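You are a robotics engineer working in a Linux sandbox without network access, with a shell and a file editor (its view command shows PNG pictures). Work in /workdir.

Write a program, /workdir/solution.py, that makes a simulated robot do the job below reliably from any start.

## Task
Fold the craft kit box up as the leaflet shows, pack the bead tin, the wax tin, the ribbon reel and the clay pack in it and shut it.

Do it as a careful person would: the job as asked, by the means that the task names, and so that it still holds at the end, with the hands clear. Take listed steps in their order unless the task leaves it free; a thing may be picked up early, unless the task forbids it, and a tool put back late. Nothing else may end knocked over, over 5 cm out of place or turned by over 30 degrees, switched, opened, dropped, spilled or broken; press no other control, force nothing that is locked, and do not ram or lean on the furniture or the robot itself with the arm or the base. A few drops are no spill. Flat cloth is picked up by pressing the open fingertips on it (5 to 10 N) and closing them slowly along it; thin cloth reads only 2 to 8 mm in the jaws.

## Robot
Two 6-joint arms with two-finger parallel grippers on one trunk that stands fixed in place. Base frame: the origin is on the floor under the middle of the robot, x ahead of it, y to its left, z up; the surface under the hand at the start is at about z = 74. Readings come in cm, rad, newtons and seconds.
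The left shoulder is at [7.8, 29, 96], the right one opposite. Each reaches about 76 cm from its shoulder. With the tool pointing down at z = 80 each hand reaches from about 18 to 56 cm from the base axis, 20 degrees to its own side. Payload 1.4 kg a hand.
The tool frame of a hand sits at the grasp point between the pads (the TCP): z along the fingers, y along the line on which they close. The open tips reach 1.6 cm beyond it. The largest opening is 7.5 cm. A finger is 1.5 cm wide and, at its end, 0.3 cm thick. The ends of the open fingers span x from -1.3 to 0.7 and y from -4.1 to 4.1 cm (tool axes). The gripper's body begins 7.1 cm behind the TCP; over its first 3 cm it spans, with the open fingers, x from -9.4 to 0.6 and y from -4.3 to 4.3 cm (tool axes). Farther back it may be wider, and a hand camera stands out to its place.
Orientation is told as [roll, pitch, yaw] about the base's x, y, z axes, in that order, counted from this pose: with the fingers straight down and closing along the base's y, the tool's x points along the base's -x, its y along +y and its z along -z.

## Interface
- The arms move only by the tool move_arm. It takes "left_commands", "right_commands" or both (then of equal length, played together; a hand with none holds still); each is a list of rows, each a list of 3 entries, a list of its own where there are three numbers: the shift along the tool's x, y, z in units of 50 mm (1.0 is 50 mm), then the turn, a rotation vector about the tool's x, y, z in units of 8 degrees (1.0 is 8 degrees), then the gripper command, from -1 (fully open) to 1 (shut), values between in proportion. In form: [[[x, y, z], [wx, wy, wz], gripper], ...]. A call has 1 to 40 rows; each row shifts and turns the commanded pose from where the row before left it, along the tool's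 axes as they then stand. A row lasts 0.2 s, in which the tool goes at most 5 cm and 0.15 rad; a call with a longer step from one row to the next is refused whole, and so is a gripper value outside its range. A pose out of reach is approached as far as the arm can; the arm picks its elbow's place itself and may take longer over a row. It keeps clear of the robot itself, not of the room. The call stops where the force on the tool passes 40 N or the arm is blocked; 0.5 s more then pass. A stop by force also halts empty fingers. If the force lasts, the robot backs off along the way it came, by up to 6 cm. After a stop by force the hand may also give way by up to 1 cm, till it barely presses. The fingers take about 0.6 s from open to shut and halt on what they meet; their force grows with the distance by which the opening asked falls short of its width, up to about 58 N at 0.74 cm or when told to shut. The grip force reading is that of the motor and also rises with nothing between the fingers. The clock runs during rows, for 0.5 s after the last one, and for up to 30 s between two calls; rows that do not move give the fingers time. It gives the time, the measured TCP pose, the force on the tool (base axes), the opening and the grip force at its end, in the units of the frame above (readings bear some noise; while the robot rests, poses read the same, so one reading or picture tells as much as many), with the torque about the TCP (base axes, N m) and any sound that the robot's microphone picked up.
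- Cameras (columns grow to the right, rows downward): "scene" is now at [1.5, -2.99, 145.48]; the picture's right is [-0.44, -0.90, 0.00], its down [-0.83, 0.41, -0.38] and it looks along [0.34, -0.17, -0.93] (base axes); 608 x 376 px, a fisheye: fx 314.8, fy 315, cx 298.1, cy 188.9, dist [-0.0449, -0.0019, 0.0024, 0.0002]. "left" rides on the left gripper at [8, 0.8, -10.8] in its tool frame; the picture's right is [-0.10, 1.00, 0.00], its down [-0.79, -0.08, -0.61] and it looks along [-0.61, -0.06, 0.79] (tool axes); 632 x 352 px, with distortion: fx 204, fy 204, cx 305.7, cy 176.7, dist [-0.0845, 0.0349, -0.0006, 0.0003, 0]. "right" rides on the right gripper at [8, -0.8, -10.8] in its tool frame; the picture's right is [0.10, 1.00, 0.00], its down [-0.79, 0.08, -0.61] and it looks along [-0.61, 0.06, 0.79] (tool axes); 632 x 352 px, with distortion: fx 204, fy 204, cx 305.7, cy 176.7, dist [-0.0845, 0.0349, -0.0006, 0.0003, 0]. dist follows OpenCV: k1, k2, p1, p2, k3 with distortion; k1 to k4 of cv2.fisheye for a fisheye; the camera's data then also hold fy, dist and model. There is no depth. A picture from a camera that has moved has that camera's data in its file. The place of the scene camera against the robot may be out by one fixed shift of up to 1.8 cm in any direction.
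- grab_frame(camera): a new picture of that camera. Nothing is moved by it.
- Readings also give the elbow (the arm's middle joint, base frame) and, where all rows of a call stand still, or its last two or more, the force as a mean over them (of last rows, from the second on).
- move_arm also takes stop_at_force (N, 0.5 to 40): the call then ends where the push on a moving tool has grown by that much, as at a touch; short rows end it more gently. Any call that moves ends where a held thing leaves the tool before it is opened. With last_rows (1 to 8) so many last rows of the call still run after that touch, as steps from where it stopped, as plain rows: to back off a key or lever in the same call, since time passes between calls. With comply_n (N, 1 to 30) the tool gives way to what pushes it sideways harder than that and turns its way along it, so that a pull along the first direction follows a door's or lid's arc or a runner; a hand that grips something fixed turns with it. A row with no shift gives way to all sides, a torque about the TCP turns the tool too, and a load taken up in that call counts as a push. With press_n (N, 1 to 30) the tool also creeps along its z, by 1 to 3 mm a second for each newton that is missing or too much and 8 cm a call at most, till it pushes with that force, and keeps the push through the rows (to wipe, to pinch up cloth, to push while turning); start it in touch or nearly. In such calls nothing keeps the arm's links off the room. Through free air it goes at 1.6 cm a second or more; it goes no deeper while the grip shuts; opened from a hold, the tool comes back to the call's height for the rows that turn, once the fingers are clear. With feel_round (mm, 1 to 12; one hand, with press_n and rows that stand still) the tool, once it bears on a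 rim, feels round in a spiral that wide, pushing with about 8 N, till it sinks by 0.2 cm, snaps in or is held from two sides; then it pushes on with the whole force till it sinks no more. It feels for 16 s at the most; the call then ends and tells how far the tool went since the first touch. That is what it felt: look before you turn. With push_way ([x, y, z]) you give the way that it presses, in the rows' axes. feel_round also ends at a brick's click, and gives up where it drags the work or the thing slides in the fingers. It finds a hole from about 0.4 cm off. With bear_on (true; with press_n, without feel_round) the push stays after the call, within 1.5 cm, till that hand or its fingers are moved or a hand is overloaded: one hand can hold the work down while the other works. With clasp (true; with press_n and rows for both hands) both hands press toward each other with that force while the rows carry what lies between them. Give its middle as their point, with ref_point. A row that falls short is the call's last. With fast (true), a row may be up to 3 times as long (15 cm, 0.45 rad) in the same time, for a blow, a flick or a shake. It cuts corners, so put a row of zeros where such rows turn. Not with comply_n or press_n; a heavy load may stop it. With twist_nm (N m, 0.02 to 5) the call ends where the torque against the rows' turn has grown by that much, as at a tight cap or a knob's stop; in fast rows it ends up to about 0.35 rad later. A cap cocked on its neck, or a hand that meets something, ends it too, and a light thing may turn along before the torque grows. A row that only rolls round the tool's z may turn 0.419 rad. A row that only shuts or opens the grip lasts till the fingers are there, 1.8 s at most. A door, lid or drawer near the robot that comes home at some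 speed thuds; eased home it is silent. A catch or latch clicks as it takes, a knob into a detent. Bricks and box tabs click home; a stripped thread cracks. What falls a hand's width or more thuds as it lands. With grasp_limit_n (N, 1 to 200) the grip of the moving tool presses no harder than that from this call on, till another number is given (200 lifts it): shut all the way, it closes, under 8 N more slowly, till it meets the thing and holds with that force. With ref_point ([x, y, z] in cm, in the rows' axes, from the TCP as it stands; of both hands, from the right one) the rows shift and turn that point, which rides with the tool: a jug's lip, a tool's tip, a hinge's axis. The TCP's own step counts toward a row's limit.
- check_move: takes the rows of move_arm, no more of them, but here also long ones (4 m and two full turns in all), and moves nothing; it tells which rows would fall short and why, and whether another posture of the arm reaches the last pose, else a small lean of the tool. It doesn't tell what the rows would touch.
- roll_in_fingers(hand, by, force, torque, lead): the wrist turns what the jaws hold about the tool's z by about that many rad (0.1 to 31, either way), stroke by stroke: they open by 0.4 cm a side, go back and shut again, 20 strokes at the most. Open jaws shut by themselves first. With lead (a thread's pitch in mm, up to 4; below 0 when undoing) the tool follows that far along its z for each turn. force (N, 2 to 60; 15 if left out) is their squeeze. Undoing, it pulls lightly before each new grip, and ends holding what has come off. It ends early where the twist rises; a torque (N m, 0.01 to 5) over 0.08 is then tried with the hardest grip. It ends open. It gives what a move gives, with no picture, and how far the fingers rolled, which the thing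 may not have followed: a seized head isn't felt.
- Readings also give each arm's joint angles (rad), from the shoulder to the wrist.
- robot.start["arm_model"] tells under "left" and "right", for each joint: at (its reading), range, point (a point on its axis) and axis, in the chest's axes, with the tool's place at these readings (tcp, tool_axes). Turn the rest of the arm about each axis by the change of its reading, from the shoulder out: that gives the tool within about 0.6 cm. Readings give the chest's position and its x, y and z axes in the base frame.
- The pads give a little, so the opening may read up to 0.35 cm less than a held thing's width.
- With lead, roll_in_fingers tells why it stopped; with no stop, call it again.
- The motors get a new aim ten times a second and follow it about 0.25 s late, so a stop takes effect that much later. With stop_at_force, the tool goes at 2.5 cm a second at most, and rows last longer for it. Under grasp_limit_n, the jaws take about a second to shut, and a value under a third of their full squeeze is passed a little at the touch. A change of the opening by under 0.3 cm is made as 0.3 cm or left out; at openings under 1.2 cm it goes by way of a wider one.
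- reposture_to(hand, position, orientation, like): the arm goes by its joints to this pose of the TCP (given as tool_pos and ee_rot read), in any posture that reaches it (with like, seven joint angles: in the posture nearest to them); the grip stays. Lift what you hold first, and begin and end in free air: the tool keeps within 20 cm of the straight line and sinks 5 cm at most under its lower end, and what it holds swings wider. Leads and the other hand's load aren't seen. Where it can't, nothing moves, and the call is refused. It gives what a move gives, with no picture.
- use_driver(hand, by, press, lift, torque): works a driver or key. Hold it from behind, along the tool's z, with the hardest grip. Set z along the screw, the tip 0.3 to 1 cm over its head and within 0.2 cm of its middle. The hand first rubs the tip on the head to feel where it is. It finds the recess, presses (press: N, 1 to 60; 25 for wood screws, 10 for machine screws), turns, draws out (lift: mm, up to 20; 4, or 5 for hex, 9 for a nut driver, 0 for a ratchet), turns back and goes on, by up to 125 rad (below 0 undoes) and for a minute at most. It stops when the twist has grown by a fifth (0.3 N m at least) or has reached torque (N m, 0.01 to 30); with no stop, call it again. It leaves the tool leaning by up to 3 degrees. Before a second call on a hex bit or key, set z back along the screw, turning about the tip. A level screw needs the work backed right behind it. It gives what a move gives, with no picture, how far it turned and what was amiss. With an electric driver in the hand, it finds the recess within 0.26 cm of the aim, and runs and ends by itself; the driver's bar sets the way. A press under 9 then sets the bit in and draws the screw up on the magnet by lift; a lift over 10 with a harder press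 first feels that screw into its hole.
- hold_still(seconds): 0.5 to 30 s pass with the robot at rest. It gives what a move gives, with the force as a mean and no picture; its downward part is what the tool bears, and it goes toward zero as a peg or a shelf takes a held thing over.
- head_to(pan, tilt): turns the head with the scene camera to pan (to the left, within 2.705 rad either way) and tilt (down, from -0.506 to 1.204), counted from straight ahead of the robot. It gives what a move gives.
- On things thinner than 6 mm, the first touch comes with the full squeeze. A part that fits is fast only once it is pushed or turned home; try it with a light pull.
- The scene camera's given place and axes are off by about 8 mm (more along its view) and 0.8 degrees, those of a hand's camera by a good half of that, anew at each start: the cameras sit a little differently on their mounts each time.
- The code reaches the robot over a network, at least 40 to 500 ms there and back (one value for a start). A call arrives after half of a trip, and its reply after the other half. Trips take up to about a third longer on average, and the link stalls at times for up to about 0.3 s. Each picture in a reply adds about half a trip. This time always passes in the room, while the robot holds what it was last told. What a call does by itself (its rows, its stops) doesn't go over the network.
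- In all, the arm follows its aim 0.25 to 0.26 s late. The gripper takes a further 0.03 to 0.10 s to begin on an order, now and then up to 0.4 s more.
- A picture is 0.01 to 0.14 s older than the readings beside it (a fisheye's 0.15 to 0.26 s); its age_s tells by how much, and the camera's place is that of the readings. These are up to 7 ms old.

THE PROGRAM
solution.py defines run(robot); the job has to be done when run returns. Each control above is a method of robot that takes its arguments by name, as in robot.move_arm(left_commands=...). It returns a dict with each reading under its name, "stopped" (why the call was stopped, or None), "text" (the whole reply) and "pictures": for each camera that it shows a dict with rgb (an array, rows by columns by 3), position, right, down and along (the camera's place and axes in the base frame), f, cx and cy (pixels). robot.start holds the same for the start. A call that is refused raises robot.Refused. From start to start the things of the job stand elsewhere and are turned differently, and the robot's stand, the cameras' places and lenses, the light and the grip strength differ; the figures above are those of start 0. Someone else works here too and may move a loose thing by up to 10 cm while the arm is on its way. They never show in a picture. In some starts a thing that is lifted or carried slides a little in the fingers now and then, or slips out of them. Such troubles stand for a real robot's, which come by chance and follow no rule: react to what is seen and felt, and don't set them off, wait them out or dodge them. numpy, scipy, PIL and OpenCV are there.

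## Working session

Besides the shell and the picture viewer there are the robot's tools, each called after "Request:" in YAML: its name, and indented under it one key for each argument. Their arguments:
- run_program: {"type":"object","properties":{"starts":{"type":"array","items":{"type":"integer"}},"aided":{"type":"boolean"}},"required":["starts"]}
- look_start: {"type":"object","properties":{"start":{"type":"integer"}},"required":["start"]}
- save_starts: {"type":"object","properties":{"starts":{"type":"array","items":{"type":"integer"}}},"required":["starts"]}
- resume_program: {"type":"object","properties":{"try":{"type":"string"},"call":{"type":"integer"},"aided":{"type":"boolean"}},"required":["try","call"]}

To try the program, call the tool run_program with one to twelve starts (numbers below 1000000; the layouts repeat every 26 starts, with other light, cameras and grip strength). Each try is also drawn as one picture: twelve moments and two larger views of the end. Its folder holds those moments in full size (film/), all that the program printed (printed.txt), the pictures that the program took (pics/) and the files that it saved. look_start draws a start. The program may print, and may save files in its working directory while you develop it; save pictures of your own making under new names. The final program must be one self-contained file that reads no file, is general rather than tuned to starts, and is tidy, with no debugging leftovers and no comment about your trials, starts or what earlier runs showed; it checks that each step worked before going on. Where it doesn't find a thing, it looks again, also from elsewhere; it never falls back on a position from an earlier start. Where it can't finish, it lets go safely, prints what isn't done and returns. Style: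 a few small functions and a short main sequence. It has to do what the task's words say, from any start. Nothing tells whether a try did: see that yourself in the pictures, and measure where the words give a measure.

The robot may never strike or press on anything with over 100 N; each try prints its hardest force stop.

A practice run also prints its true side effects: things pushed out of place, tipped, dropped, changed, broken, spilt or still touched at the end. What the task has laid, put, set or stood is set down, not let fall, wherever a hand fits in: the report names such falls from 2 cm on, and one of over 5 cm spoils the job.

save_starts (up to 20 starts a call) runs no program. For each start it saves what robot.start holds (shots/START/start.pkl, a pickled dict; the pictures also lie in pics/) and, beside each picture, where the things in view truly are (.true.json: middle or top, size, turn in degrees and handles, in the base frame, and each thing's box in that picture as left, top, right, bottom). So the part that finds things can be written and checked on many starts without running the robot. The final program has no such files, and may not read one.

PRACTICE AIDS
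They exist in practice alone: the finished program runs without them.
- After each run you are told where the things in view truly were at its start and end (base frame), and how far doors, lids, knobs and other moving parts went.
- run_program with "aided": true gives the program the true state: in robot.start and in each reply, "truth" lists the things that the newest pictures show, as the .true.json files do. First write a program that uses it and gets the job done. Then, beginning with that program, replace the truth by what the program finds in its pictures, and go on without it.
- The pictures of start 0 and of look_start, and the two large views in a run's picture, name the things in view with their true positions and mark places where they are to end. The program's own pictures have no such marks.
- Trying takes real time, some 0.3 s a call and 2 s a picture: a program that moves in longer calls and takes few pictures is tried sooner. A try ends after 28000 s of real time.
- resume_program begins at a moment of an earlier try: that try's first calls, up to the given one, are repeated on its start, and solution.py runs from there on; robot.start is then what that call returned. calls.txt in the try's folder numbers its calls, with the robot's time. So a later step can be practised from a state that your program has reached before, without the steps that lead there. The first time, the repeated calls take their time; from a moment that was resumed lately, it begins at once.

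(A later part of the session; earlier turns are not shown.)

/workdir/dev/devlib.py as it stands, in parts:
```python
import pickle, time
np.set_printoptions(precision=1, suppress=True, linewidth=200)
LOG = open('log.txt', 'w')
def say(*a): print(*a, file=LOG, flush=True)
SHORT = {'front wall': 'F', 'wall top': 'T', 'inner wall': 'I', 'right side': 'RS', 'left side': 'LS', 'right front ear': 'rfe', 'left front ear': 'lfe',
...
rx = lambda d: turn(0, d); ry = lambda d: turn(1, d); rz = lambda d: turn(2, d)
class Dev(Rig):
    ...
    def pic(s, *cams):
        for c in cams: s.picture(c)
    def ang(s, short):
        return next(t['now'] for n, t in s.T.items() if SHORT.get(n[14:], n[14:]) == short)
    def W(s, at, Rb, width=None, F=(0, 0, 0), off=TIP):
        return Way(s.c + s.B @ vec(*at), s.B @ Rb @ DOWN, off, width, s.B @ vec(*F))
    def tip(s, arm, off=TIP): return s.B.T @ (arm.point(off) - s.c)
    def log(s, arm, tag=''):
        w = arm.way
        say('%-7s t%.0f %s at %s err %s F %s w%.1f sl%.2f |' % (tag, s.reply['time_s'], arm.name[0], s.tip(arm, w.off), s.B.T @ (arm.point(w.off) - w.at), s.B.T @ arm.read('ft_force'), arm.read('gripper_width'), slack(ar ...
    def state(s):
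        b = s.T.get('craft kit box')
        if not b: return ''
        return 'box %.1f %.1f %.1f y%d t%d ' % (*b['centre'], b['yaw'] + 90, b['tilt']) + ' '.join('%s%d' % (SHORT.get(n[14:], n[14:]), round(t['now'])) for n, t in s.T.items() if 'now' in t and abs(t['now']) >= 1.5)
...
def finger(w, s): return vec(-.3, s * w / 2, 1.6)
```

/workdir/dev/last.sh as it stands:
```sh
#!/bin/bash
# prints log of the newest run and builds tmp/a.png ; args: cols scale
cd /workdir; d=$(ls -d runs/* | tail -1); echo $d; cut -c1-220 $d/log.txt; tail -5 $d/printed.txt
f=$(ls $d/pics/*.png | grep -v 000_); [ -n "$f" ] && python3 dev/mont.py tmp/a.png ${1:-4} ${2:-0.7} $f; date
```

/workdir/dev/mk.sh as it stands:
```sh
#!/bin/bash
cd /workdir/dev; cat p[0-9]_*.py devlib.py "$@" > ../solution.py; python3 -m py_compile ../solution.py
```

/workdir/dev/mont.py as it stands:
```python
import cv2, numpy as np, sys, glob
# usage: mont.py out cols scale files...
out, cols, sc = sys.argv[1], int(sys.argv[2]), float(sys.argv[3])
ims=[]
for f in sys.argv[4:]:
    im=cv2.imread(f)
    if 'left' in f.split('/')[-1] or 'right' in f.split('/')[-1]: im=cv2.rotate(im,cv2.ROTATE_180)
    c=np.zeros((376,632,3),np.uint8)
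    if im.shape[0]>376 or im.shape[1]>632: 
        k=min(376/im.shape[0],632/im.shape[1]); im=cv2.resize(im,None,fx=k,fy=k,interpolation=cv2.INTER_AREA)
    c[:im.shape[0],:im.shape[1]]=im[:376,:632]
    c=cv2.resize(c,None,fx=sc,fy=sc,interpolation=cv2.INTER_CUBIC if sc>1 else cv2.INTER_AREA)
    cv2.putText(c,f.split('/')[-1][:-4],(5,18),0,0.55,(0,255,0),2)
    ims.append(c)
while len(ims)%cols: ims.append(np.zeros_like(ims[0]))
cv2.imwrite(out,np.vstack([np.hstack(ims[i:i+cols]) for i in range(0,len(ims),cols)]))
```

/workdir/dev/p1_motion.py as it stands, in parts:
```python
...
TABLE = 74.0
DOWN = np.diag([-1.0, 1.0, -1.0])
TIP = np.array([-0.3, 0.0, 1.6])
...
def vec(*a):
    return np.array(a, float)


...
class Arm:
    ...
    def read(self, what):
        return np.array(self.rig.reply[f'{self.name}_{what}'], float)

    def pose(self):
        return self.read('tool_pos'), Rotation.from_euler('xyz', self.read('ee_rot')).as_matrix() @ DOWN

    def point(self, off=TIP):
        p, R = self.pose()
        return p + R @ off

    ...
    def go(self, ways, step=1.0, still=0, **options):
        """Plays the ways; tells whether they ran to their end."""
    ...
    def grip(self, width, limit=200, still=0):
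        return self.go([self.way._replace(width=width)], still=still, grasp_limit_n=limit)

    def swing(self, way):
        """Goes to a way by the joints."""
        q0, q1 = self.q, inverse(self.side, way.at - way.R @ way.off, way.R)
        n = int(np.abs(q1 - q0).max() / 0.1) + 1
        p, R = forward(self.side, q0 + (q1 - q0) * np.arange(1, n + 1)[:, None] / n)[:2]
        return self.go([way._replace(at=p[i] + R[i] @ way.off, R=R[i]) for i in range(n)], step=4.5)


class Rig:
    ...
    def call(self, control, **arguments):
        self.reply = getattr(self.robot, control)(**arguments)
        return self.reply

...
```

View /workdir/tmp/a.png

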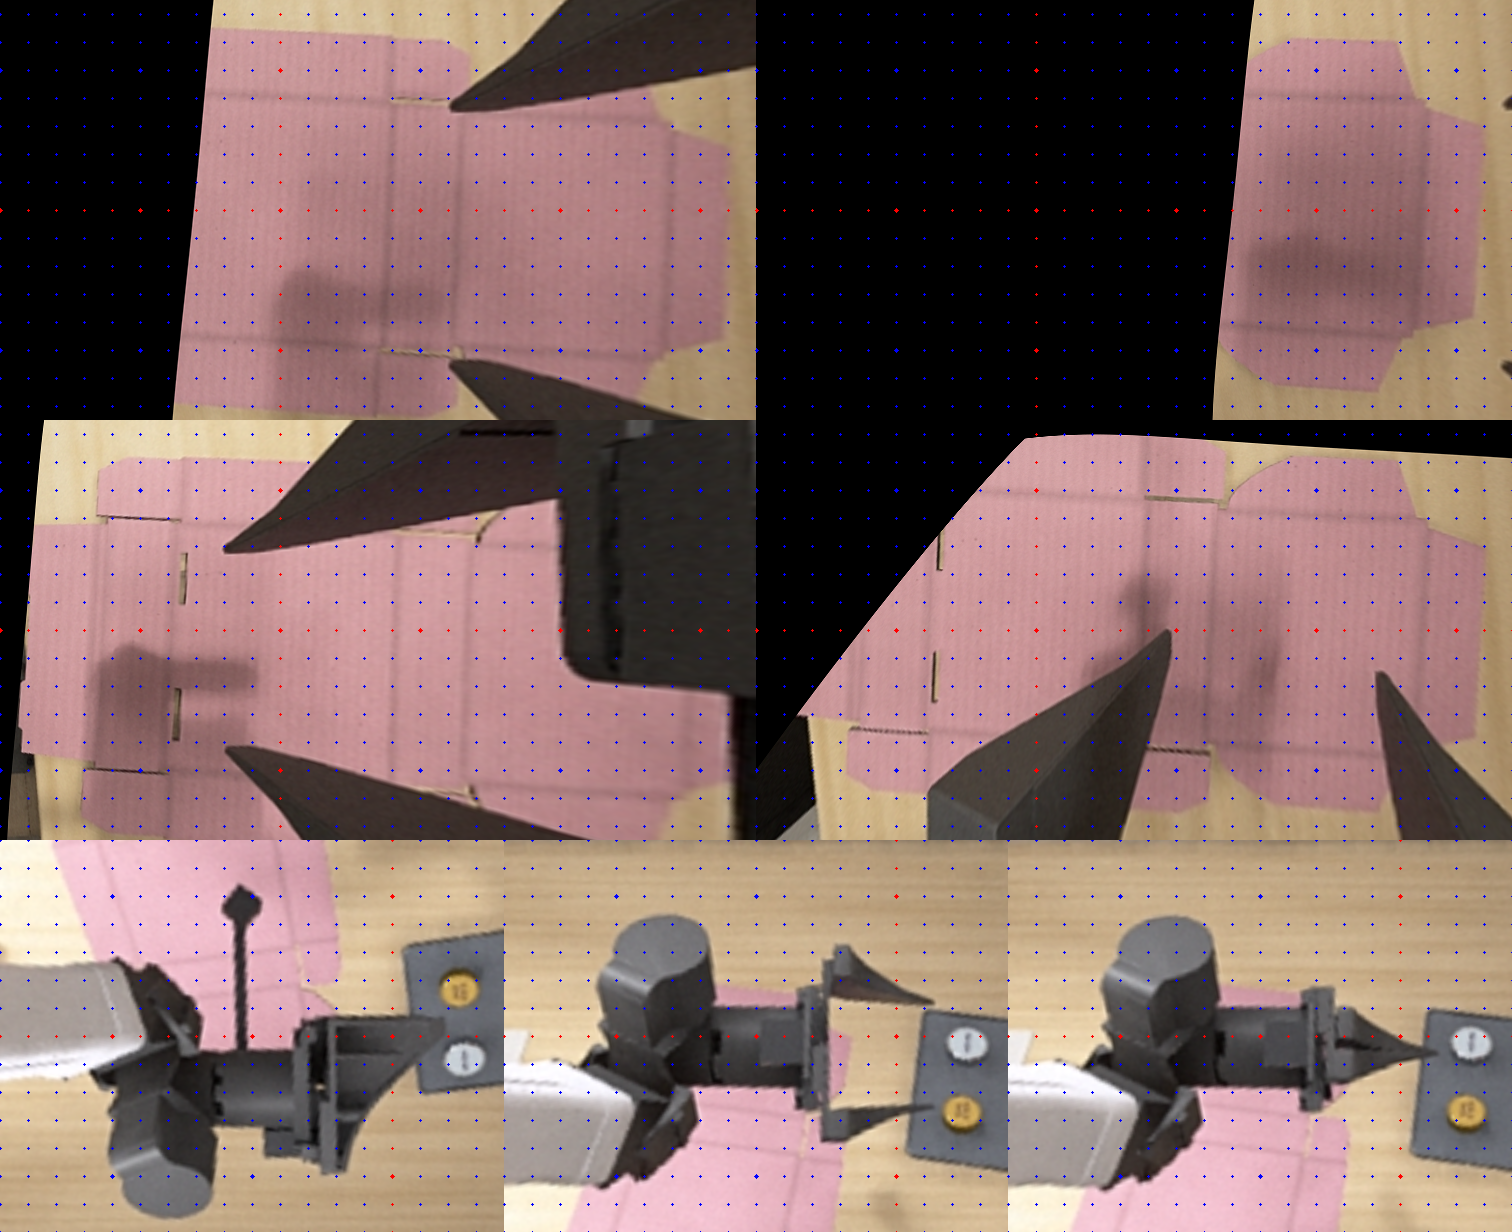

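```bash
cd /workdir/dev
cat > ops1.py <<'EOF'
def aimed(D, arm, at, pitch, roll):
    p = D.c + D.B @ vec(*at); h = np.degrees(np.arctan2(p[1] - 30 * arm.side, p[0] - 6))
    return D.B.T @ rz(h) @ ry(-pitch) @ rz(roll)
def rise(D, arm, z=10):
    w = arm.way; at = arm.point(w.off)
    arm.go([w._replace(force=np.zeros(3), at=vec(w.at[0], w.at[1], at[2] + .5)), w._replace(at=vec(w.at[0], w.at[1], TABLE + z), force=np.zeros(3))], step=2)
def hold(D, arm, at, Rb, F=12):
    arm.swing(D.W((at[0], at[1], 10), Rb, 0))
    D.go(arm, [D.W((at[0], at[1], 1.5), Rb), D.W((at[0], at[1], .3), Rb, F=(0, 0, -F))], step=1.5, tag='hold')
def squeeze(D, arm, edge, yaw, s, slant=0, top=33):
    # edge: point on the free edge; closing axis is y of rz(yaw); the outer finger is at tool y sign s
    O = lambda t: rz(yaw) @ rx(s * t) @ ry(slant); n = rz(yaw) @ vec(0, s, 0); e = vec(edge[0], edge[1], 0); Z = vec(0, 0, 1)
    out, inn = finger(7.5, s), finger(7.5, -s)
    arm.swing(D.W(e + n * .9 + Z * 8, O(-4), 7.5, off=out))
    p = e + n * (.9 - 7.5) + Z * .3
    D.go(arm, [D.W(e + n * .9 + Z * 1.2, O(-4), off=out), D.W(p, O(-3), F=(0, 0, -24), off=inn)], step=1.2, tag='press')
    arm.grip(0, 20); D.log(arm, 'squeeze')
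    w = float(arm.read('gripper_width')); inn = finger(w, -s); p = D.tip(arm, inn); p[2] = .3
    arm.way = D.W(p, O(-3), 0, F=(0, 0, -24), off=inn)
    D.go(arm, [D.W(p, O(top), F=(0, 0, -24), off=inn)], step=.8, tag='tilt')
    D.go(arm, [D.W(p, O(top), 7.5, F=(0, 0, -14), off=inn)], step=5, grasp_limit_n=200, tag='open')
    return O
def side(D, arm, s, u=0, slant=0):
    O = squeeze(D, arm, (u, s * 13.45), 0, s, slant)
    out = finger(7.5, s); W = lambda x, z, t=-10: D.W((u, s * (8.65 + x), z), O(t), off=out)
    D.go(arm, [W(6.2, 4.5, 15), W(6, 2, -10), W(5.8, .2)], step=1.5, tag='down')
    D.go(arm, [W(4.2, .3), W(3.6, 1.4), W(2.2, 2.8, -5)], step=.7, tag='60')
    D.go(arm, [W(0, 3.3, 0), W(-2.2, 2.9, 0), W(-3.3, 1.6, 0)], step=.9, tag='158')
    D.go(arm, [W(-2.2, 3.3, 0), W(1, 4, 0), W(1, 9, 0)], step=1.5, tag='back')
EOF
cat > e16.py <<'EOF'
def run(robot):
    D = Dev(robot); L, R = D.left, D.right
    D.call('head_to', pan=0.25, tilt=1.1); D.pic('scene')
    L.swing(D.W((0, 14, 14), rz(0)))
    hold(D, R, (-5, -10), aimed(D, R, (-5, -10, 0), 25, 60))
    side(D, L, 1); D.pic('left')
    rise(D, R); hold(D, R, (-15.5, -4), aimed(D, R, (-15.5, -4, 0), 40, 90))
    side(D, L, -1, u=4, slant=-15); D.pic('left', 'scene')
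    rise(D, R); D.log(R)
EOF
./mk.sh ops1.py e16.py
```

```text
(no output)
```

Request:
run_program:
  starts: [0]
  aided: true

```text
start 0: the program ran to its end; ended at 71 s after 30 calls; force stops 0; side effects: none; picture: runs/018_start0/film.png
truly, at the start (base frame, cm): craft kit box middle [37.7, 16.8, 74.1], turned -98.0 degrees; bead tin middle [58.1, -12.1, 75.3], turned 171.0 degrees; craft kit box inside top [37.9, 16.8, 74.3], turned -98.0 degrees; wax tin middle [48.6, -10.6, 75.3], turned 171.0 degrees; ribbon reel middle [56.5, -21.6, 75.3], turned 171.0 degrees; clay pack middle [47.0, -20.1, 75.3], turned 171.0 degrees; craft kit box front wall middle [27.7, 18.3, 74.1], turned to -0.0 degrees (shut 90.0, open 0.0); craft kit box wall top middle [25.0, 18.6, 74.1], turned to -0.0 degrees (shut 90.0, open 0.0); craft kit box right front ear middle [26.0, 7.3, 74.1], turned to -0.0 degrees (shut 90.0, open 0.0); craft kit box inner wall middle [22.3, 19.0, 74.1], turned to -0.0 degrees (shut 90.0, open 0.0); craft kit box right side middle [36.2, 5.9, 74.1], turned to 0.0 degrees (shut 90.0, open 0.0); supplies tray middle [52.6, -16.1, 74.5], turned 171.0 degrees; craft kit box left front ear middle [29.1, 29.2, 74.1], turned to -0.0 degrees (shut 90.0, open 0.0); craft kit box left side middle [39.3, 27.8, 74.1], turned to 0.0 degrees (shut 90.0, open 0.0); craft kit box back wall middle [47.7, 15.4, 74.1], turned to -0.0 degrees (shut 90.0, open 0.0); craft kit box right back ear middle [46.1, 4.5, 74.1], turned to 0.0 degrees (shut 90.0, open 0.0)
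truly, at the end (base frame, cm): craft kit box middle [38.2, 18.6, 74.1], turned -100.0 degrees; bead tin middle [58.1, -12.1, 75.3], turned 171.0 degrees; craft kit box inside top [38.4, 18.6, 74.3], turned -100.0 degrees; wax tin middle [48.6, -10.6, 75.3], turned 171.0 degrees; ribbon reel middle [56.5, -21.6, 75.3], turned 171.0 degrees; clay pack middle [47.0, -20.1, 75.3], turned 171.0 degrees; craft kit box right side middle [36.2, 7.7, 74.3], turned to 3.5 degrees (shut 90.0, open 0.0); craft kit box back wall middle [48.1, 16.8, 74.1], turned to -0.0 degrees (shut 90.0, open 0.0); craft kit box right back ear middle [46.0, 5.9, 74.3], turned to 0.1 degrees (shut 90.0, open 0.0); craft kit box front wall middle [28.3, 20.4, 74.2], turned to 0.0 degrees (shut 90.0, open 0.0); craft kit box right front ear middle [26.1, 9.6, 74.3], turned to 1.0 degrees (shut 90.0, open 0.0); craft kit box left side middle [40.2, 29.5, 74.4], turned to 5.9 degrees (shut 90.0, open 0.0); craft kit box wall top middle [25.6, 20.9, 74.2], turned to -0.0 degrees (shut 90.0, open 0.0); craft kit box lid middle [57.5, 15.0, 74.2], turned to 0.0 degrees (shut 90.0, open 0.0); craft kit box right lid wing middle [56.0, 5.1, 74.2], turned to 1.4 degrees (shut 90.0, open 0.0); craft kit box left back ear middle [50.1, 27.6, 74.4], turned to -0.2 degrees (shut 90.0, open 0.0)
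truly, parts that move: craft kit box front wall turns from 90 (shut) to 0 (open) degrees: -0 at the start, -0 to 1.2 on the way, 0 at the end; craft kit box wall top turns from 90 (shut) to 0 (open) degrees: -0 at the start, -0 to -0 on the way, -0 at the end; craft kit box right front ear turns from 90 (shut) to 0 (open) degrees: -0 at the start, -0 to 1.1 on the way, 1 at the end; craft kit box inner wall turns from 90 (shut) to 0 (open) degrees: -0 at the start, -0 to -0 on the way, -0 at the end; craft kit box right side turns from 90 (shut) to 0 (open) degrees: 0 at the start, -0.1 to 6.1 on the way, 3.5 at the end; craft kit box left front ear turns from 90 (shut) to 0 (open) degrees: -0 at the start, -0.1 to -0 on the way, -0.1 at the end; craft kit box left side turns from 90 (shut) to 0 (open) degrees: 0 at the start, 0 to 20.9 on the way, 5.9 at the end; craft kit box back wall turns from 90 (shut) to 0 (open) degrees: -0 at the start, -0.1 to 1.9 on the way, -0 at the end
```

```bash
cd /workdir; dev/last.sh 3 0.8
```

```text
runs/018_start0
hold    t12 r at [ -5.8 -11.    0.6] err [-0.8 -1.   0.3] F [-3.7 -2.2 21.8] w0.0 sl1.08 | box 37.7 16.8 74.2 y-8 t0 
press   t16 l at [-0.7  7.2 -0.2] err [-0.7  0.4 -0.5] F [ 1.   1.2 27.6] w7.5 sl0.92 | box 37.7 16.8 74.1 y-8 t0 
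squeeze t22 l at [-0.7  6.8 -0.2] err [-0.7  0.  -0.5] F [-0.8 -0.4 27.8] w5.9 sl0.92 | box 37.7 16.9 74.1 y-8 t0 
tilt    t25 l at [-0.6  5.9 -0.6] err [ 0.1 -1.7 -0.9] F [-0.3 -2.8 23.3] w3.2 sl0.79 | box 37.7 16.9 74.1 y-8 t0 LS3
open    t26 l at [-0.7  7.6  0.6] err [-0.   0.   0.3] F [-1.  -0.5 17.3] w7.4 sl0.79 | box 37.7 16.9 74.1 y-8 t0 LS3
down    t29 l at [-0.2 14.6  0. ] err [-0.2  0.2 -0.2] F [0.3 0.1 0.7] w7.5 sl0.88 | box 37.7 16.9 74.2 y-8 t0 LS3
60      t32 l at [-0.3 12.9  2.8] err [-0.3  2.  -0. ] F [ 1.3  3.7 -1.1] w7.5 sl0.84 | box 37.7 16.8 75.1 y-8 t6 RS6 LS6 B2
158     t34 l at [-0.2 12.1  3.1] err [0.3 6.6 1.5] F [-1.4 14.5  1.8] w7.5 sl0.87 | box 38.0 16.6 74.8 y-10 t5 RS4 LS21
back    t36 l at [-0.1 10.7  9.2] err [0.1 1.  0.2] F [-0.6 -0.3 -0.8] w7.5 sl0.62 | box 38.2 16.6 74.2 y-10 t0 LS6
hold    t42 r at [-15.7  -4.1   9.4] err [-0.2 -0.1  9.1] F [0.7 0.6 1.1] w0.0 sl0.57 | box 38.2 16.6 74.2 y-10 t0 RS2 LS6
press   t47 l at [ 2.8 -7.1  0.1] err [-1.2 -0.3 -0.2] F [ 1.9  1.7 29.2] w7.5 sl1.05 | box 38.2 16.6 74.1 y-10 t0 RS2 LS6
squeeze t52 l at [ 2.8 -7.   0.1] err [-1.2 -0.3 -0.2] F [ 2.3  0.9 28.9] w7.3 sl1.05 | box 38.2 16.5 74.1 y-10 t0 RS2 LS6
tilt    t56 l at [ 2.5 -5.1 -0.7] err [-0.4  1.9 -1. ] F [ 1.9  2.9 19.4] w3.2 sl0.95 | box 38.1 16.4 74.1 y-10 t0 RS4 LS6
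open    t57 l at [ 3.1 -6.9  0.6] err [0.3 0.1 0.3] F [ 0.8  1.4 14.7] w7.4 sl0.95 | box 38.1 16.3 74.1 y-10 t0 RS4 LS6
down    t60 l at [  4.  -14.6   0.5] err [ 0.  -0.1  0.3] F [-0.1 -1.2  8.3] w7.5 sl0.92 | box 38.1 16.3 74.2 y-10 t0 RS4 LS6
60      t62 l at [  4.1 -12.9   2.3] err [-0.2  0.2 -0.5] F [ 1.3 -1.1 -0.1] w7.5 sl0.99 | box 38.2 18.6 74.1 y-10 t0 RS4 LS6
158     t66 l at [ 3.8 -5.2  1.4] err [-0.2  0.2 -0.2] F [ 0.2 -0.8  1.2] w7.5 sl1.07 | box 38.2 18.6 74.1 y-10 t0 RS4 LS6
back    t68 l at [ 4.2 -9.6  9.1] err [0.2 0.1 0.1] F [ 0.2  0.5 -0.6] w7.5 sl0.89 | box 38.2 18.6 74.1 y-10 t0 RS4 LS6
        t71 r at [-15.2  -3.5  28.6] err [-0.1  2.5 18.6] F [ 0.5 -0.4 -0.7] w0.0 sl0.57 | box 38.2 18.6 74.1 y-10 t0 RS4 LS6
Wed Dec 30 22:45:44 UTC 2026
```

```bash
cd /workdir/dev; cat > ops1.py <<'EOF'
def aimed(D, arm, at, pitch, roll):
    p = D.c + D.B @ vec(*at); h = np.degrees(np.arctan2(p[1] - 30 * arm.side, p[0] - 6))
    return D.B.T @ rz(h) @ ry(-pitch) @ rz(roll)
def rise(D, arm, z=10):
    w = arm.way; at = arm.point(w.off)
    arm.go([w._replace(force=np.zeros(3), at=vec(at[0], at[1], at[2] + .5)), w._replace(at=vec(at[0], at[1], TABLE + z), force=np.zeros(3))], step=2)
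def hold(D, arm, at, Rb, F=12):
    arm.swing(D.W((at[0], at[1], 10), Rb, 0))
    D.go(arm, [D.W((at[0], at[1], 1.5), Rb), D.W((at[0], at[1], .5), Rb, F=(0, 0, -F))], step=1.5, tag='hold')
def roll(D, arm, yaw):
    y = rz(yaw).T @ D.B.T @ arm.pose()[1][:, 1]; return np.degrees(np.arcsin(y[2]))
def squeeze(D, arm, edge, yaw, s, key, slant=0, top=33, N=26, S=16, t0=-2, step=.8, share=.5):
    O = lambda t: rz(yaw) @ rx(s * t) @ ry(slant); n = rz(yaw) @ vec(0, s, 0); e = vec(edge[0], edge[1], 0); Z = vec(0, 0, 1)
    out, inn = finger(7.5, s), finger(7.5, -s); E = lambda: (D.tip(arm, finger(float(arm.read('gripper_width')), s)) - e) @ np.stack([n, Z], 1)
    arm.swing(D.W(e + n * 1.2 + Z * 5, O(-8), 7.5, off=out))
    arm.go([D.W(e + n * 1.2 + Z, O(-8), off=out), D.W(e + n * 1.2, O(-8), F=-6 * Z, off=out), D.W(e - n * .5, O(-8), F=-5 * Z - 3.5 * n, off=out)], step=.8)
    o = ['slide', E()]
    p = D.tip(arm, out); mid = out + (inn - out) * share
    arm.go([D.W(p + O(t0) @ DOWN @ (mid - out), O(t0), F=-N * Z, off=mid)], step=1.2)
    o += ['press', E(), '%.1f' % (s * roll(D, arm, yaw))]
    arm.grip(0, S); w = float(arm.read('gripper_width'))
    o += ['sq', E(), 'w%.2f g%.0f' % (w, arm.read('grip_force'))]
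    inn = finger(w, -s); p = D.tip(arm, inn)
    for t in top:
        arm.go([D.W(p, O(t), F=-N * Z, off=inn)], step=step)
        o += ['| t%.0f a%.0f w%.2f g%.0f' % (s * roll(D, arm, yaw), D.ang(key), arm.read('gripper_width'), arm.read('grip_force'))]
    say(key, N, S, t0, step, share, 't%.0f' % D.reply['time_s'], *o)
    arm.go([D.W(p, O(t), 7.5, F=-N * Z / 2, off=inn)], step=5, grasp_limit_n=200)
    rise(D, arm, 4)
    return O
EOF
cat > e17.py <<'EOF'
def run(robot):
    D = Dev(robot); L, R = D.left, D.right
    D.call('head_to', pan=0.25, tilt=1.1); D.pic('scene')
    L.swing(D.W((0, 14, 14), rz(0))); D.pic('scene')
    for s, key in ((1, 'LS'), (-1, 'RS')):
        for kw in (dict(), dict(S=10), dict(S=22), dict(t0=-5), dict(t0=0, share=.8), dict(N=16, S=10)):
            squeeze(D, L, (0, s * 13.45), 0, s, key, top=[4, 8], **kw)
        squeeze(D, L, (0, s * 13.45), 0, s, key, top=[8, 20, 30]); D.log(L)
EOF
./mk.sh ops1.py e17.py
```

```text
(no output)
```

Request:
run_program:
  starts: [0]
  aided: true

```text
start 0: the program ran to its end; ended at 255 s after 118 calls; force stops 0; side effects: none; picture: runs/019_start0/film.png
truly, at the start (base frame, cm): craft kit box middle [37.7, 16.8, 74.1], turned -98.0 degrees; bead tin middle [58.1, -12.1, 75.3], turned 171.0 degrees; craft kit box inside top [37.9, 16.8, 74.3], turned -98.0 degrees; wax tin middle [48.6, -10.6, 75.3], turned 171.0 degrees; ribbon reel middle [56.5, -21.6, 75.3], turned 171.0 degrees; clay pack middle [47.0, -20.1, 75.3], turned 171.0 degrees; craft kit box front wall middle [27.7, 18.3, 74.1], turned to -0.0 degrees (shut 90.0, open 0.0); craft kit box wall top middle [25.0, 18.6, 74.1], turned to -0.0 degrees (shut 90.0, open 0.0); craft kit box right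 front ear middle [26.0, 7.3, 74.1], turned to -0.0 degrees (shut 90.0, open 0.0); craft kit box inner wall middle [22.3, 19.0, 74.1], turned to -0.0 degrees (shut 90.0, open 0.0); craft kit box right side middle [36.2, 5.9, 74.1], turned to 0.0 degrees (shut 90.0, open 0.0); supplies tray middle [52.6, -16.1, 74.5], turned 171.0 degrees; craft kit box left front ear middle [29.1, 29.2, 74.1], turned to -0.0 degrees (shut 90.0, open 0.0); craft kit box left side middle [39.3, 27.8, 74.1], turned to 0.0 degrees (shut 90.0, open 0.0); craft kit box back wall middle [47.7, 15.4, 74.1], turned to -0.0 degrees (shut 90.0, open 0.0); craft kit box right back ear middle [46.1, 4.5, 74.1], turned to 0.0 degrees (shut 90.0, open 0.0)
truly, at the end (base frame, cm): craft kit box middle [39.4, 23.0, 74.2], turned -102.0 degrees; bead tin middle [58.1, -12.1, 75.3], turned 171.0 degrees; craft kit box inside top [39.5, 23.0, 74.3], turned -102.0 degrees; wax tin middle [48.6, -10.6, 75.3], turned 171.0 degrees; ribbon reel middle [56.5, -21.6, 75.3], turned 171.0 degrees; clay pack middle [47.0, -20.1, 75.3], turned 171.0 degrees; craft kit box right side middle [37.1, 12.3, 74.8], turned to 15.7 degrees (shut 90.0, open 0.0); craft kit box right front ear middle [27.1, 14.5, 74.8], turned to 0.0 degrees (shut 90.0, open 0.0); craft kit box right back ear middle [46.9, 10.2, 74.8], turned to 0.0 degrees (shut 90.0, open 0.0); craft kit box front wall middle [29.5, 25.2, 74.2], turned to 0.1 degrees (shut 90.0, open 0.0); craft kit box back wall middle [49.2, 20.9, 74.2], turned to 0.0 degrees (shut 90.0, open 0.0); craft kit box wall top middle [26.8, 25.7, 74.2], turned to 0.0 degrees (shut 90.0, open 0.0); craft kit box inner wall middle [24.2, 26.3, 74.2], turned to 0.0 degrees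 (shut 90.0, open 0.0); craft kit box right lid wing middle [56.8, 9.1, 74.2], turned to 0.0 degrees (shut 90.0, open 0.0); craft kit box left side middle [41.7, 33.8, 74.4], turned to 5.4 degrees (shut 90.0, open 0.0); craft kit box lid middle [58.6, 18.9, 74.2], turned to -0.0 degrees (shut 90.0, open 0.0)
truly, parts that move: craft kit box front wall turns from 90 (shut) to 0 (open) degrees: -0 at the start, -0 to 0.1 on the way, 0.1 at the end; craft kit box wall top turns from 90 (shut) to 0 (open) degrees: -0 at the start, -0 to -0 on the way, 0 at the end; craft kit box right front ear turns from 90 (shut) to 0 (open) degrees: -0 at the start, -0 to -0 on the way, 0 at the end; craft kit box inner wall turns from 90 (shut) to 0 (open) degrees: -0 at the start, -0 to -0 on the way, 0 at the end; craft kit box right side turns from 90 (shut) to 0 (open) degrees: 0 at the start, 0 to 41.3 on the way, 15.7 at the end; craft kit box left front ear turns from 90 (shut) to 0 (open) degrees: -0 at the start, -0 to 0.1 on the way, 0.1 at the end; craft kit box left side turns from 90 (shut) to 0 (open) degrees: 0 at the start, 0 to 12.6 on the way, 5.4 at the end; craft kit box back wall turns from 90 (shut) to 0 (open) degrees: -0 at the start, -0 to -0 on the way, 0 at the end
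```

```bash
cd /workdir; dev/last.sh 3 0.8
```

```text
runs/019_start0
LS 26 16 -2 0.8 0.5 t20 slide [ 0.5 -0.2] press [ 0.7 -0.3] -1.8 sq [-0.2 -0.3] w6.55 g10 | t3 a7 w6.50 g15 | t7 a12 w6.47 g14
LS 26 10 -2 0.8 0.5 t36 slide [ 0.5 -0.2] press [ 0.8 -0.4] -1.8 sq [-0.2 -0.4] w6.45 g14 | t2 a6 w6.45 g12 | t6 a12 w6.40 g10
LS 26 22 -2 0.8 0.5 t53 slide [ 0.7 -0.1] press [ 1.  -0.4] -1.8 sq [-0.2 -0.3] w6.30 g17 | t3 a7 w6.28 g17 | t7 a12 w6.22 g18
LS 26 16 -5 0.8 0.5 t71 slide [ 0.6 -0.1] press [ 1.  -0.4] -2.8 sq [-0.1 -0.3] w5.53 g11 | t3 a6 w5.50 g11 | t7 a11 w5.47 g16
LS 26 16 0 0.8 0.8 t88 slide [ 0.5 -0.1] press [ 0.7 -0.2] -0.8 sq [-0.1 -0.2] w6.60 g16 | t3 a6 w6.60 g15 | t7 a0 w5.55 g0
LS 16 10 -2 0.8 0.5 t106 slide [ 0.5 -0.1] press [ 0.6 -0.2] -1.8 sq [-0.1 -0.2] w6.55 g6 | t3 a7 w6.30 g8 | t7 a0 w5.03 g0
LS 26 16 -2 0.8 0.5 t126 slide [ 0.5 -0.1] press [ 0.7 -0.3] -1.7 sq [-0.1 -0.3] w6.60 g12 | t7 a13 w6.55 g17 | t18 a5 w4.83 g0 | t25 a5 w1.50 g0
        t130 l at [-0.2  6.9  4.2] err [0.2 0.2 0.2] F [ 0.1  0.1 -1.9] w7.5 sl0.74 | box 37.9 19.3 74.2 y-9 t0 LS5
RS 26 16 -2 0.8 0.5 t145 slide [0.4 0.2] press [ 0.7 -0.1] -1.2 sq [ 0.6 -0.1] w7.22 g11 | t4 a7 w7.20 g10 | t8 a13 w7.15 g15
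RS 26 10 -2 0.8 0.5 t161 slide [0.4 0.2] press [ 0.7 -0.1] -1.2 sq [ 0.6 -0.1] w7.35 g10 | t4 a7 w7.33 g8 | t7 a12 w7.30 g6
RS 26 22 -2 0.8 0.5 t179 slide [0.4 0.1] press [ 0.6 -0.1] -1.2 sq [ 0.6 -0.2] w7.30 g18 | t4 a8 w7.25 g17 | t8 a14 w7.22 g17
RS 26 16 -5 0.8 0.5 t197 slide [0.3 0.1] press [ 0.8 -0.1] -2.6 sq [ 0.5 -0.1] w6.05 g10 | t4 a7 w6.03 g16 | t8 a12 w5.97 g14
RS 26 16 0 0.8 0.8 t214 slide [0.4 0.1] press [ 0.6 -0.1] -0.4 sq [ 0.5 -0.1] w7.40 g13 | t3 a6 w7.38 g12 | t8 a13 w7.30 g16
RS 16 10 -2 0.8 0.5 t232 slide [0.3 0.1] press [ 0.5 -0. ] -1.3 sq [ 0.4 -0. ] w7.05 g6 | t4 a7 w6.78 g8 | t8 a0 w5.35 g0
RS 26 16 -2 0.8 0.5 t251 slide [0.3 0.1] press [ 0.5 -0.2] -1.4 sq [ 0.5 -0.2] w7.35 g12 | t8 a14 w7.25 g15 | t19 a32 w6.72 g9 | t30 a41 w5.42 g7
        t254 l at [ 0.2 -8.6  4.5] err [ 0.5 -0.4  0.5] F [-0.1  0.6 -0.2] w7.5 sl0.85 | box 39.4 23.0 74.2 y-12 t0 RS16 LS5
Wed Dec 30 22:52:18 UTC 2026
```

```bash
cd /workdir/dev; cat > ops1.py <<'EOF'
Z = vec(0, 0, 1)
def aimed(D, arm, at, pitch, roll):
    p = D.c + D.B @ vec(*at); h = np.degrees(np.arctan2(p[1] - 30 * arm.side, p[0] - 6))
    return D.B.T @ rz(h) @ ry(-pitch) @ rz(roll)
def rise(D, arm, z=10, width=None):
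    w = arm.way; at = arm.point(w.off)
    arm.go([w._replace(force=np.zeros(3), at=vec(at[0], at[1], at[2] + .5), width=width), w._replace(at=vec(at[0], at[1], TABLE + z), force=np.zeros(3), width=width)], step=2)
def roll(D, arm, yaw):
    y = rz(yaw).T @ D.B.T @ arm.pose()[1][:, 1]; return np.degrees(np.arcsin(y[2]))
def ratchet(D, arm, s, key, slant=0, u=0, N=27, top=26):
    O = lambda t: rx(s * t) @ ry(slant); out, inn = finger(7.5, s), finger(7.5, -s)
    for cyc in range(7):
        th = D.ang(key)
        if th > 84: break
        d = min(3.95, 7.5 - .8 - 4.8 * np.cos(np.radians(th))); S = 17 if th < 8 else 11
        P = lambda x, z: vec(u, s * (8.65 + x) - .35, z)
        arm.swing(D.W(P(-d, 7), O(-3), 7.5, off=inn))
        arm.go([D.W(P(-d, 1.3), O(-3), off=inn), D.W(P(3.75 - d, .15), O(-2), F=-N * Z, off=TIP)], step=1.3)
        o = ['%.0f d%.1f' % (th, d), 'press', s * D.tip(arm, inn)[1] - 8.65, 't%.0f' % D.reply['time_s']]
        arm.grip(0, S); w = float(arm.read('gripper_width')); inn1 = finger(w, -s); p = D.tip(arm, inn1)
        o += ['sq w%.2f g%.0f t%.0f' % (w, arm.read('grip_force'), D.reply['time_s'])]
        for t in (top / 2, top, top):
            inn1 = finger(float(arm.read('gripper_width')), -s)
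            arm.go([D.W(p, O(t), F=-N * Z, off=inn1)], step=.8, still=2 * (arm.way.R == D.W(p, O(top)).R).all())
            o += ['| t%.0f a%.0f w%.2f g%.0f x%.1f F%.0f' % (s * roll(D, arm, 0), D.ang(key), arm.read('gripper_width'), arm.read('grip_force'), s * D.tip(arm, finger(float(arm.read('gripper_width')), -s))[1] - 8.65, np.linalg.norm(arm.read('ft_force')))]
        arm.go([D.W(p, O(top), 7.5, F=-N * Z / 2, off=inn)], step=5, grasp_limit_n=200)
        arm.go([D.W(p + Z * .5, O(top), off=inn), D.W(P(-3, 7), O(0), off=inn)], step=2)
        say(key, *o, 't%.0f' % D.reply['time_s'], D.state())
EOF
sed -i 's/^np.set_printoptions(precision=1/np.set_printoptions(legacy="1.25", precision=1/; s/^def say(\*a): print(\*a,/def say(*a): print(*[round(x, 1) if isinstance(x, float) else x for x in a],/' devlib.py
cat > e18.py <<'EOF'
def run(robot):
    D = Dev(robot); L, R = D.left, D.right
    D.call('head_to', pan=0.25, tilt=1.1); D.pic('scene')
    L.swing(D.W((0, 14, 14), rz(0))); D.pic('scene')
    ratchet(D, L, 1, 'LS'); D.pic('left')
    ratchet(D, L, -1, 'RS'); D.pic('left')
    L.swing(D.W((-4, 0, 14), rz(0))); D.pic('left', 'scene'); D.log(L)
EOF
./mk.sh ops1.py e18.py; python3 -c "import numpy; print(numpy.__version__)"
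```

```text
2.3.5
```

Request:
run_program:
  starts: [0]
  aided: true

```text
start 0: the program ran to its end; ended at 271 s after 121 calls; force stops 0; side effects: none; picture: runs/020_start0/film.png
truly, at the start (base frame, cm): craft kit box middle [37.7, 16.8, 74.1], turned -98.0 degrees; bead tin middle [58.1, -12.1, 75.3], turned 171.0 degrees; craft kit box inside top [37.9, 16.8, 74.3], turned -98.0 degrees; wax tin middle [48.6, -10.6, 75.3], turned 171.0 degrees; ribbon reel middle [56.5, -21.6, 75.3], turned 171.0 degrees; clay pack middle [47.0, -20.1, 75.3], turned 171.0 degrees; craft kit box front wall middle [27.7, 18.3, 74.1], turned to -0.0 degrees (shut 90.0, open 0.0); craft kit box wall top middle [25.0, 18.6, 74.1], turned to -0.0 degrees (shut 90.0, open 0.0); craft kit box right front ear middle [26.0, 7.3, 74.1], turned to -0.0 degrees (shut 90.0, open 0.0); craft kit box inner wall middle [22.3, 19.0, 74.1], turned to -0.0 degrees (shut 90.0, open 0.0); craft kit box right side middle [36.2, 5.9, 74.1], turned to 0.0 degrees (shut 90.0, open 0.0); supplies tray middle [52.6, -16.1, 74.5], turned 171.0 degrees; craft kit box left front ear middle [29.1, 29.2, 74.1], turned to -0.0 degrees (shut 90.0, open 0.0); craft kit box left side middle [39.3, 27.8, 74.1], turned to 0.0 degrees (shut 90.0, open 0.0); craft kit box back wall middle [47.7, 15.4, 74.1], turned to -0.0 degrees (shut 90.0, open 0.0); craft kit box right back ear middle [46.1, 4.5, 74.1], turned to 0.0 degrees (shut 90.0, open 0.0)
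truly, at the end (base frame, cm): craft kit box middle [37.9, 20.5, 74.2], turned -100.0 degrees; bead tin middle [58.1, -12.1, 75.3], turned 171.0 degrees; craft kit box inside top [38.1, 20.4, 74.3], turned -100.0 degrees; wax tin middle [48.6, -10.6, 75.3], turned 171.0 degrees; ribbon reel middle [56.5, -21.6, 75.3], turned 171.0 degrees; clay pack middle [47.0, -20.1, 75.3], turned 171.0 degrees; craft kit box front wall middle [28.0, 22.3, 74.2], turned to 0.1 degrees (shut 90.0, open 0.0); craft kit box left side middle [39.6, 29.5, 76.5], turned to 76.4 degrees (shut 90.0, open 0.0); craft kit box right side middle [36.3, 11.5, 76.5], turned to 80.3 degrees (shut 90.0, open 0.0); craft kit box left front ear middle [29.5, 31.4, 76.5], turned to -0.9 degrees (shut 90.0, open 0.0); craft kit box right front ear middle [26.2, 13.4, 76.5], turned to -0.1 degrees (shut 90.0, open 0.0); craft kit box wall top middle [25.3, 22.8, 74.2], turned to -0.1 degrees (shut 90.0, open 0.0); craft kit box inner wall middle [22.7, 23.2, 74.2], turned to -0.0 degrees (shut 90.0, open 0.0); craft kit box back wall middle [47.8, 18.6, 74.2], turned to -0.0 degrees (shut 90.0, open 0.0); craft kit box left back ear middle [49.4, 27.8, 76.5], turned to -1.0 degrees (shut 90.0, open 0.0); craft kit box right back ear middle [46.2, 9.7, 76.5], turned to -0.1 degrees (shut 90.0, open 0.0)
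truly, parts that move: craft kit box front wall turns from 90 (shut) to 0 (open) degrees: -0 at the start, -0 to 0.3 on the way, 0.1 at the end; craft kit box wall top turns from 90 (shut) to 0 (open) degrees: -0 at the start, -0.1 to -0 on the way, -0.1 at the end; craft kit box right front ear turns from 90 (shut) to 0 (open) degrees: -0 at the start, -7.9 to 0.2 on the way, -0.1 at the end; craft kit box inner wall turns from 90 (shut) to 0 (open) degrees: -0 at the start, -0 to -0 on the way, -0 at the end; craft kit box right side turns from 90 (shut) to 0 (open) degrees: 0 at the start, 0 to 138.2 on the way, 80.3 at the end; craft kit box left front ear turns from 90 (shut) to 0 (open) degrees: -0 at the start, -6.8 to -0 on the way, -0.9 at the end; craft kit box left side turns from 90 (shut) to 0 (open) degrees: 0 at the start, 0 to 137.7 on the way, 76.4 at the end; craft kit box back wall turns from 90 (shut) to 0 (open) degrees: -0 at the start, -0 to 0.1 on the way, -0 at the end
```

```bash
cd /workdir; dev/last.sh 3 0.8
```

```text
runs/020_start0
LS 0 d1.9 press -2.2 t9 sq w6.78 g16 t15 | t11 a0 w4.92 g0 x-2.2 F25 | t23 a0 w1.98 g0 x-2.4 F28 | t23 a0 w0.00 g24 x-2.6 F29 t24 box 37.7 17.2 74.2 y-8 t0 
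LS 0 d1.9 press -2.1 t28 sq w6.80 g12 t34 | t11 a19 w6.67 g11 x-2.4 F29 | t23 a5 w4.85 g0 x-2.5 F28 | t21 a5 w0.82 g0 x-2.4 F29 t43 box 37.8 17.6 74.2 y-8 t0 LS5
LS 5 d1.9 press -2.2 t47 sq w6.75 g11 t53 | t12 a24 w6.60 g17 x-2.3 F28 | t25 a42 w5.83 g8 x-2.1 F27 | t27 a34 w4.42 g11 x-0.5 F28 t61 box 37.9 17.0 74.2 y-7 t0 LS16
LS 16 d2.1 press -2.5 t65 sq w7.00 g8 t71 | t12 a37 w6.55 g11 x-2.6 F27 | t24 a56 w5.85 g8 x-2.6 F29 | t26 a54 w5.30 g8 x-1.9 F29 t79 box 37.9 16.7 74.2 y-7 t0 LS27
LS 27 d2.4 press -2.7 t83 sq w6.60 g11 t89 | t12 a49 w6.12 g9 x-2.7 F29 | t24 a78 w4.97 g0 x-2.9 F29 | t24 a106 w2.65 g0 x-2.6 F27 t97 box 37.9 17.0 74.2 y-7 t0 LS54
LS 54 d3.9 press -4.1 t101 sq w4.50 g6 t107 | t11 a108 w3.58 g10 x-4.1 F29 | t24 a135 w2.67 g7 x-4.3 F29 | t28 a138 w1.60 g6 x-3.1 F26 t116 box 38.0 17.8 74.2 y-7 t0 LS73
LS 73 d4.0 press -4.2 t120 sq w3.88 g9 t126 | t12 a124 w3.33 g7 x-4.1 F29 | t25 a137 w2.45 g6 x-4.0 F28 | t28 a138 w1.27 g6 x-2.7 F24 t135 box 38.0 18.7 74.2 y-7 t0 LS77
RS 0 d1.9 press -1.5 t140 sq w6.58 g12 t146 | t12 a19 w6.45 g12 x-1.4 F27 | t25 a33 w5.62 g8 x-0.8 F25 | t25 a13 w2.70 g0 x-0.7 F25 t155 box 38.0 18.5 74.2 y-7 t0 RS13 LS77
RS 13 d2.0 press -1.7 t159 sq w7.10 g8 t164 | t12 a33 w6.42 g7 x-1.5 F26 | t25 a51 w5.72 g6 x-1.4 F25 | t27 a42 w4.40 g17 x0.4 F22 t173 box 38.3 20.4 74.2 y-9 t0 RS22 LS77
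RS 22 d2.2 press -2.1 t177 sq w6.45 g8 t183 | t13 a44 w5.70 g9 x-1.2 F25 | t25 a61 w5.05 g7 x-1.1 F24 | t27 a55 w4.25 g8 x0.1 F25 t192 box 38.4 21.4 74.2 y-10 t0 RS29 LS77
RS 29 d2.5 press -2.2 t196 sq w6.45 g7 t202 | t11 a64 w5.05 g4 x-1.7 F25 | t22 a104 w2.67 g0 x-1.9 F27 | t26 a123 w1.20 g7 x-1.2 F29 t211 box 38.4 21.6 74.2 y-10 t0 RS62 LS76
RS 62 d4.0 press -3.6 t215 sq w7.00 g7 t220 | t11 a86 w5.30 g0 x-3.6 F25 | t22 a133 w3.17 g2 x-3.7 F29 | t28 a138 w1.62 g6 x-2.3 F27 t229 box 38.3 21.7 74.2 y-11 t0 RS73 LS76
RS 73 d4.0 press -3.5 t233 sq w5.35 g7 t240 | t11 a119 w3.55 g9 x-3.4 F24 | t26 a137 w2.33 g6 x-3.0 F29 | t28 a138 w1.55 g6 x-2.3 F27 t248 box 38.1 21.0 74.1 y-10 t0 RS78 LS76
RS 78 d4.0 press -3.4 t252 sq w5.35 g6 t259 | t11 a115 w3.60 g9 x-3.4 F25 | t26 a138 w2.08 g6 x-2.7 F29 | t29 a138 w1.32 g7 x-2.0 F26 t268 box 37.9 20.5 74.2 y-10 t0 RS80 LS76
        t270 l at [-4.2 -0.1 13.9] err [-0.2 -0.1 -0.1] F [ 0.9 -0.   1.3] w7.5 sl0.51 | box 37.9 20.5 74.2 y-10 t0 RS80 LS76
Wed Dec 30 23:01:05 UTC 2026
```

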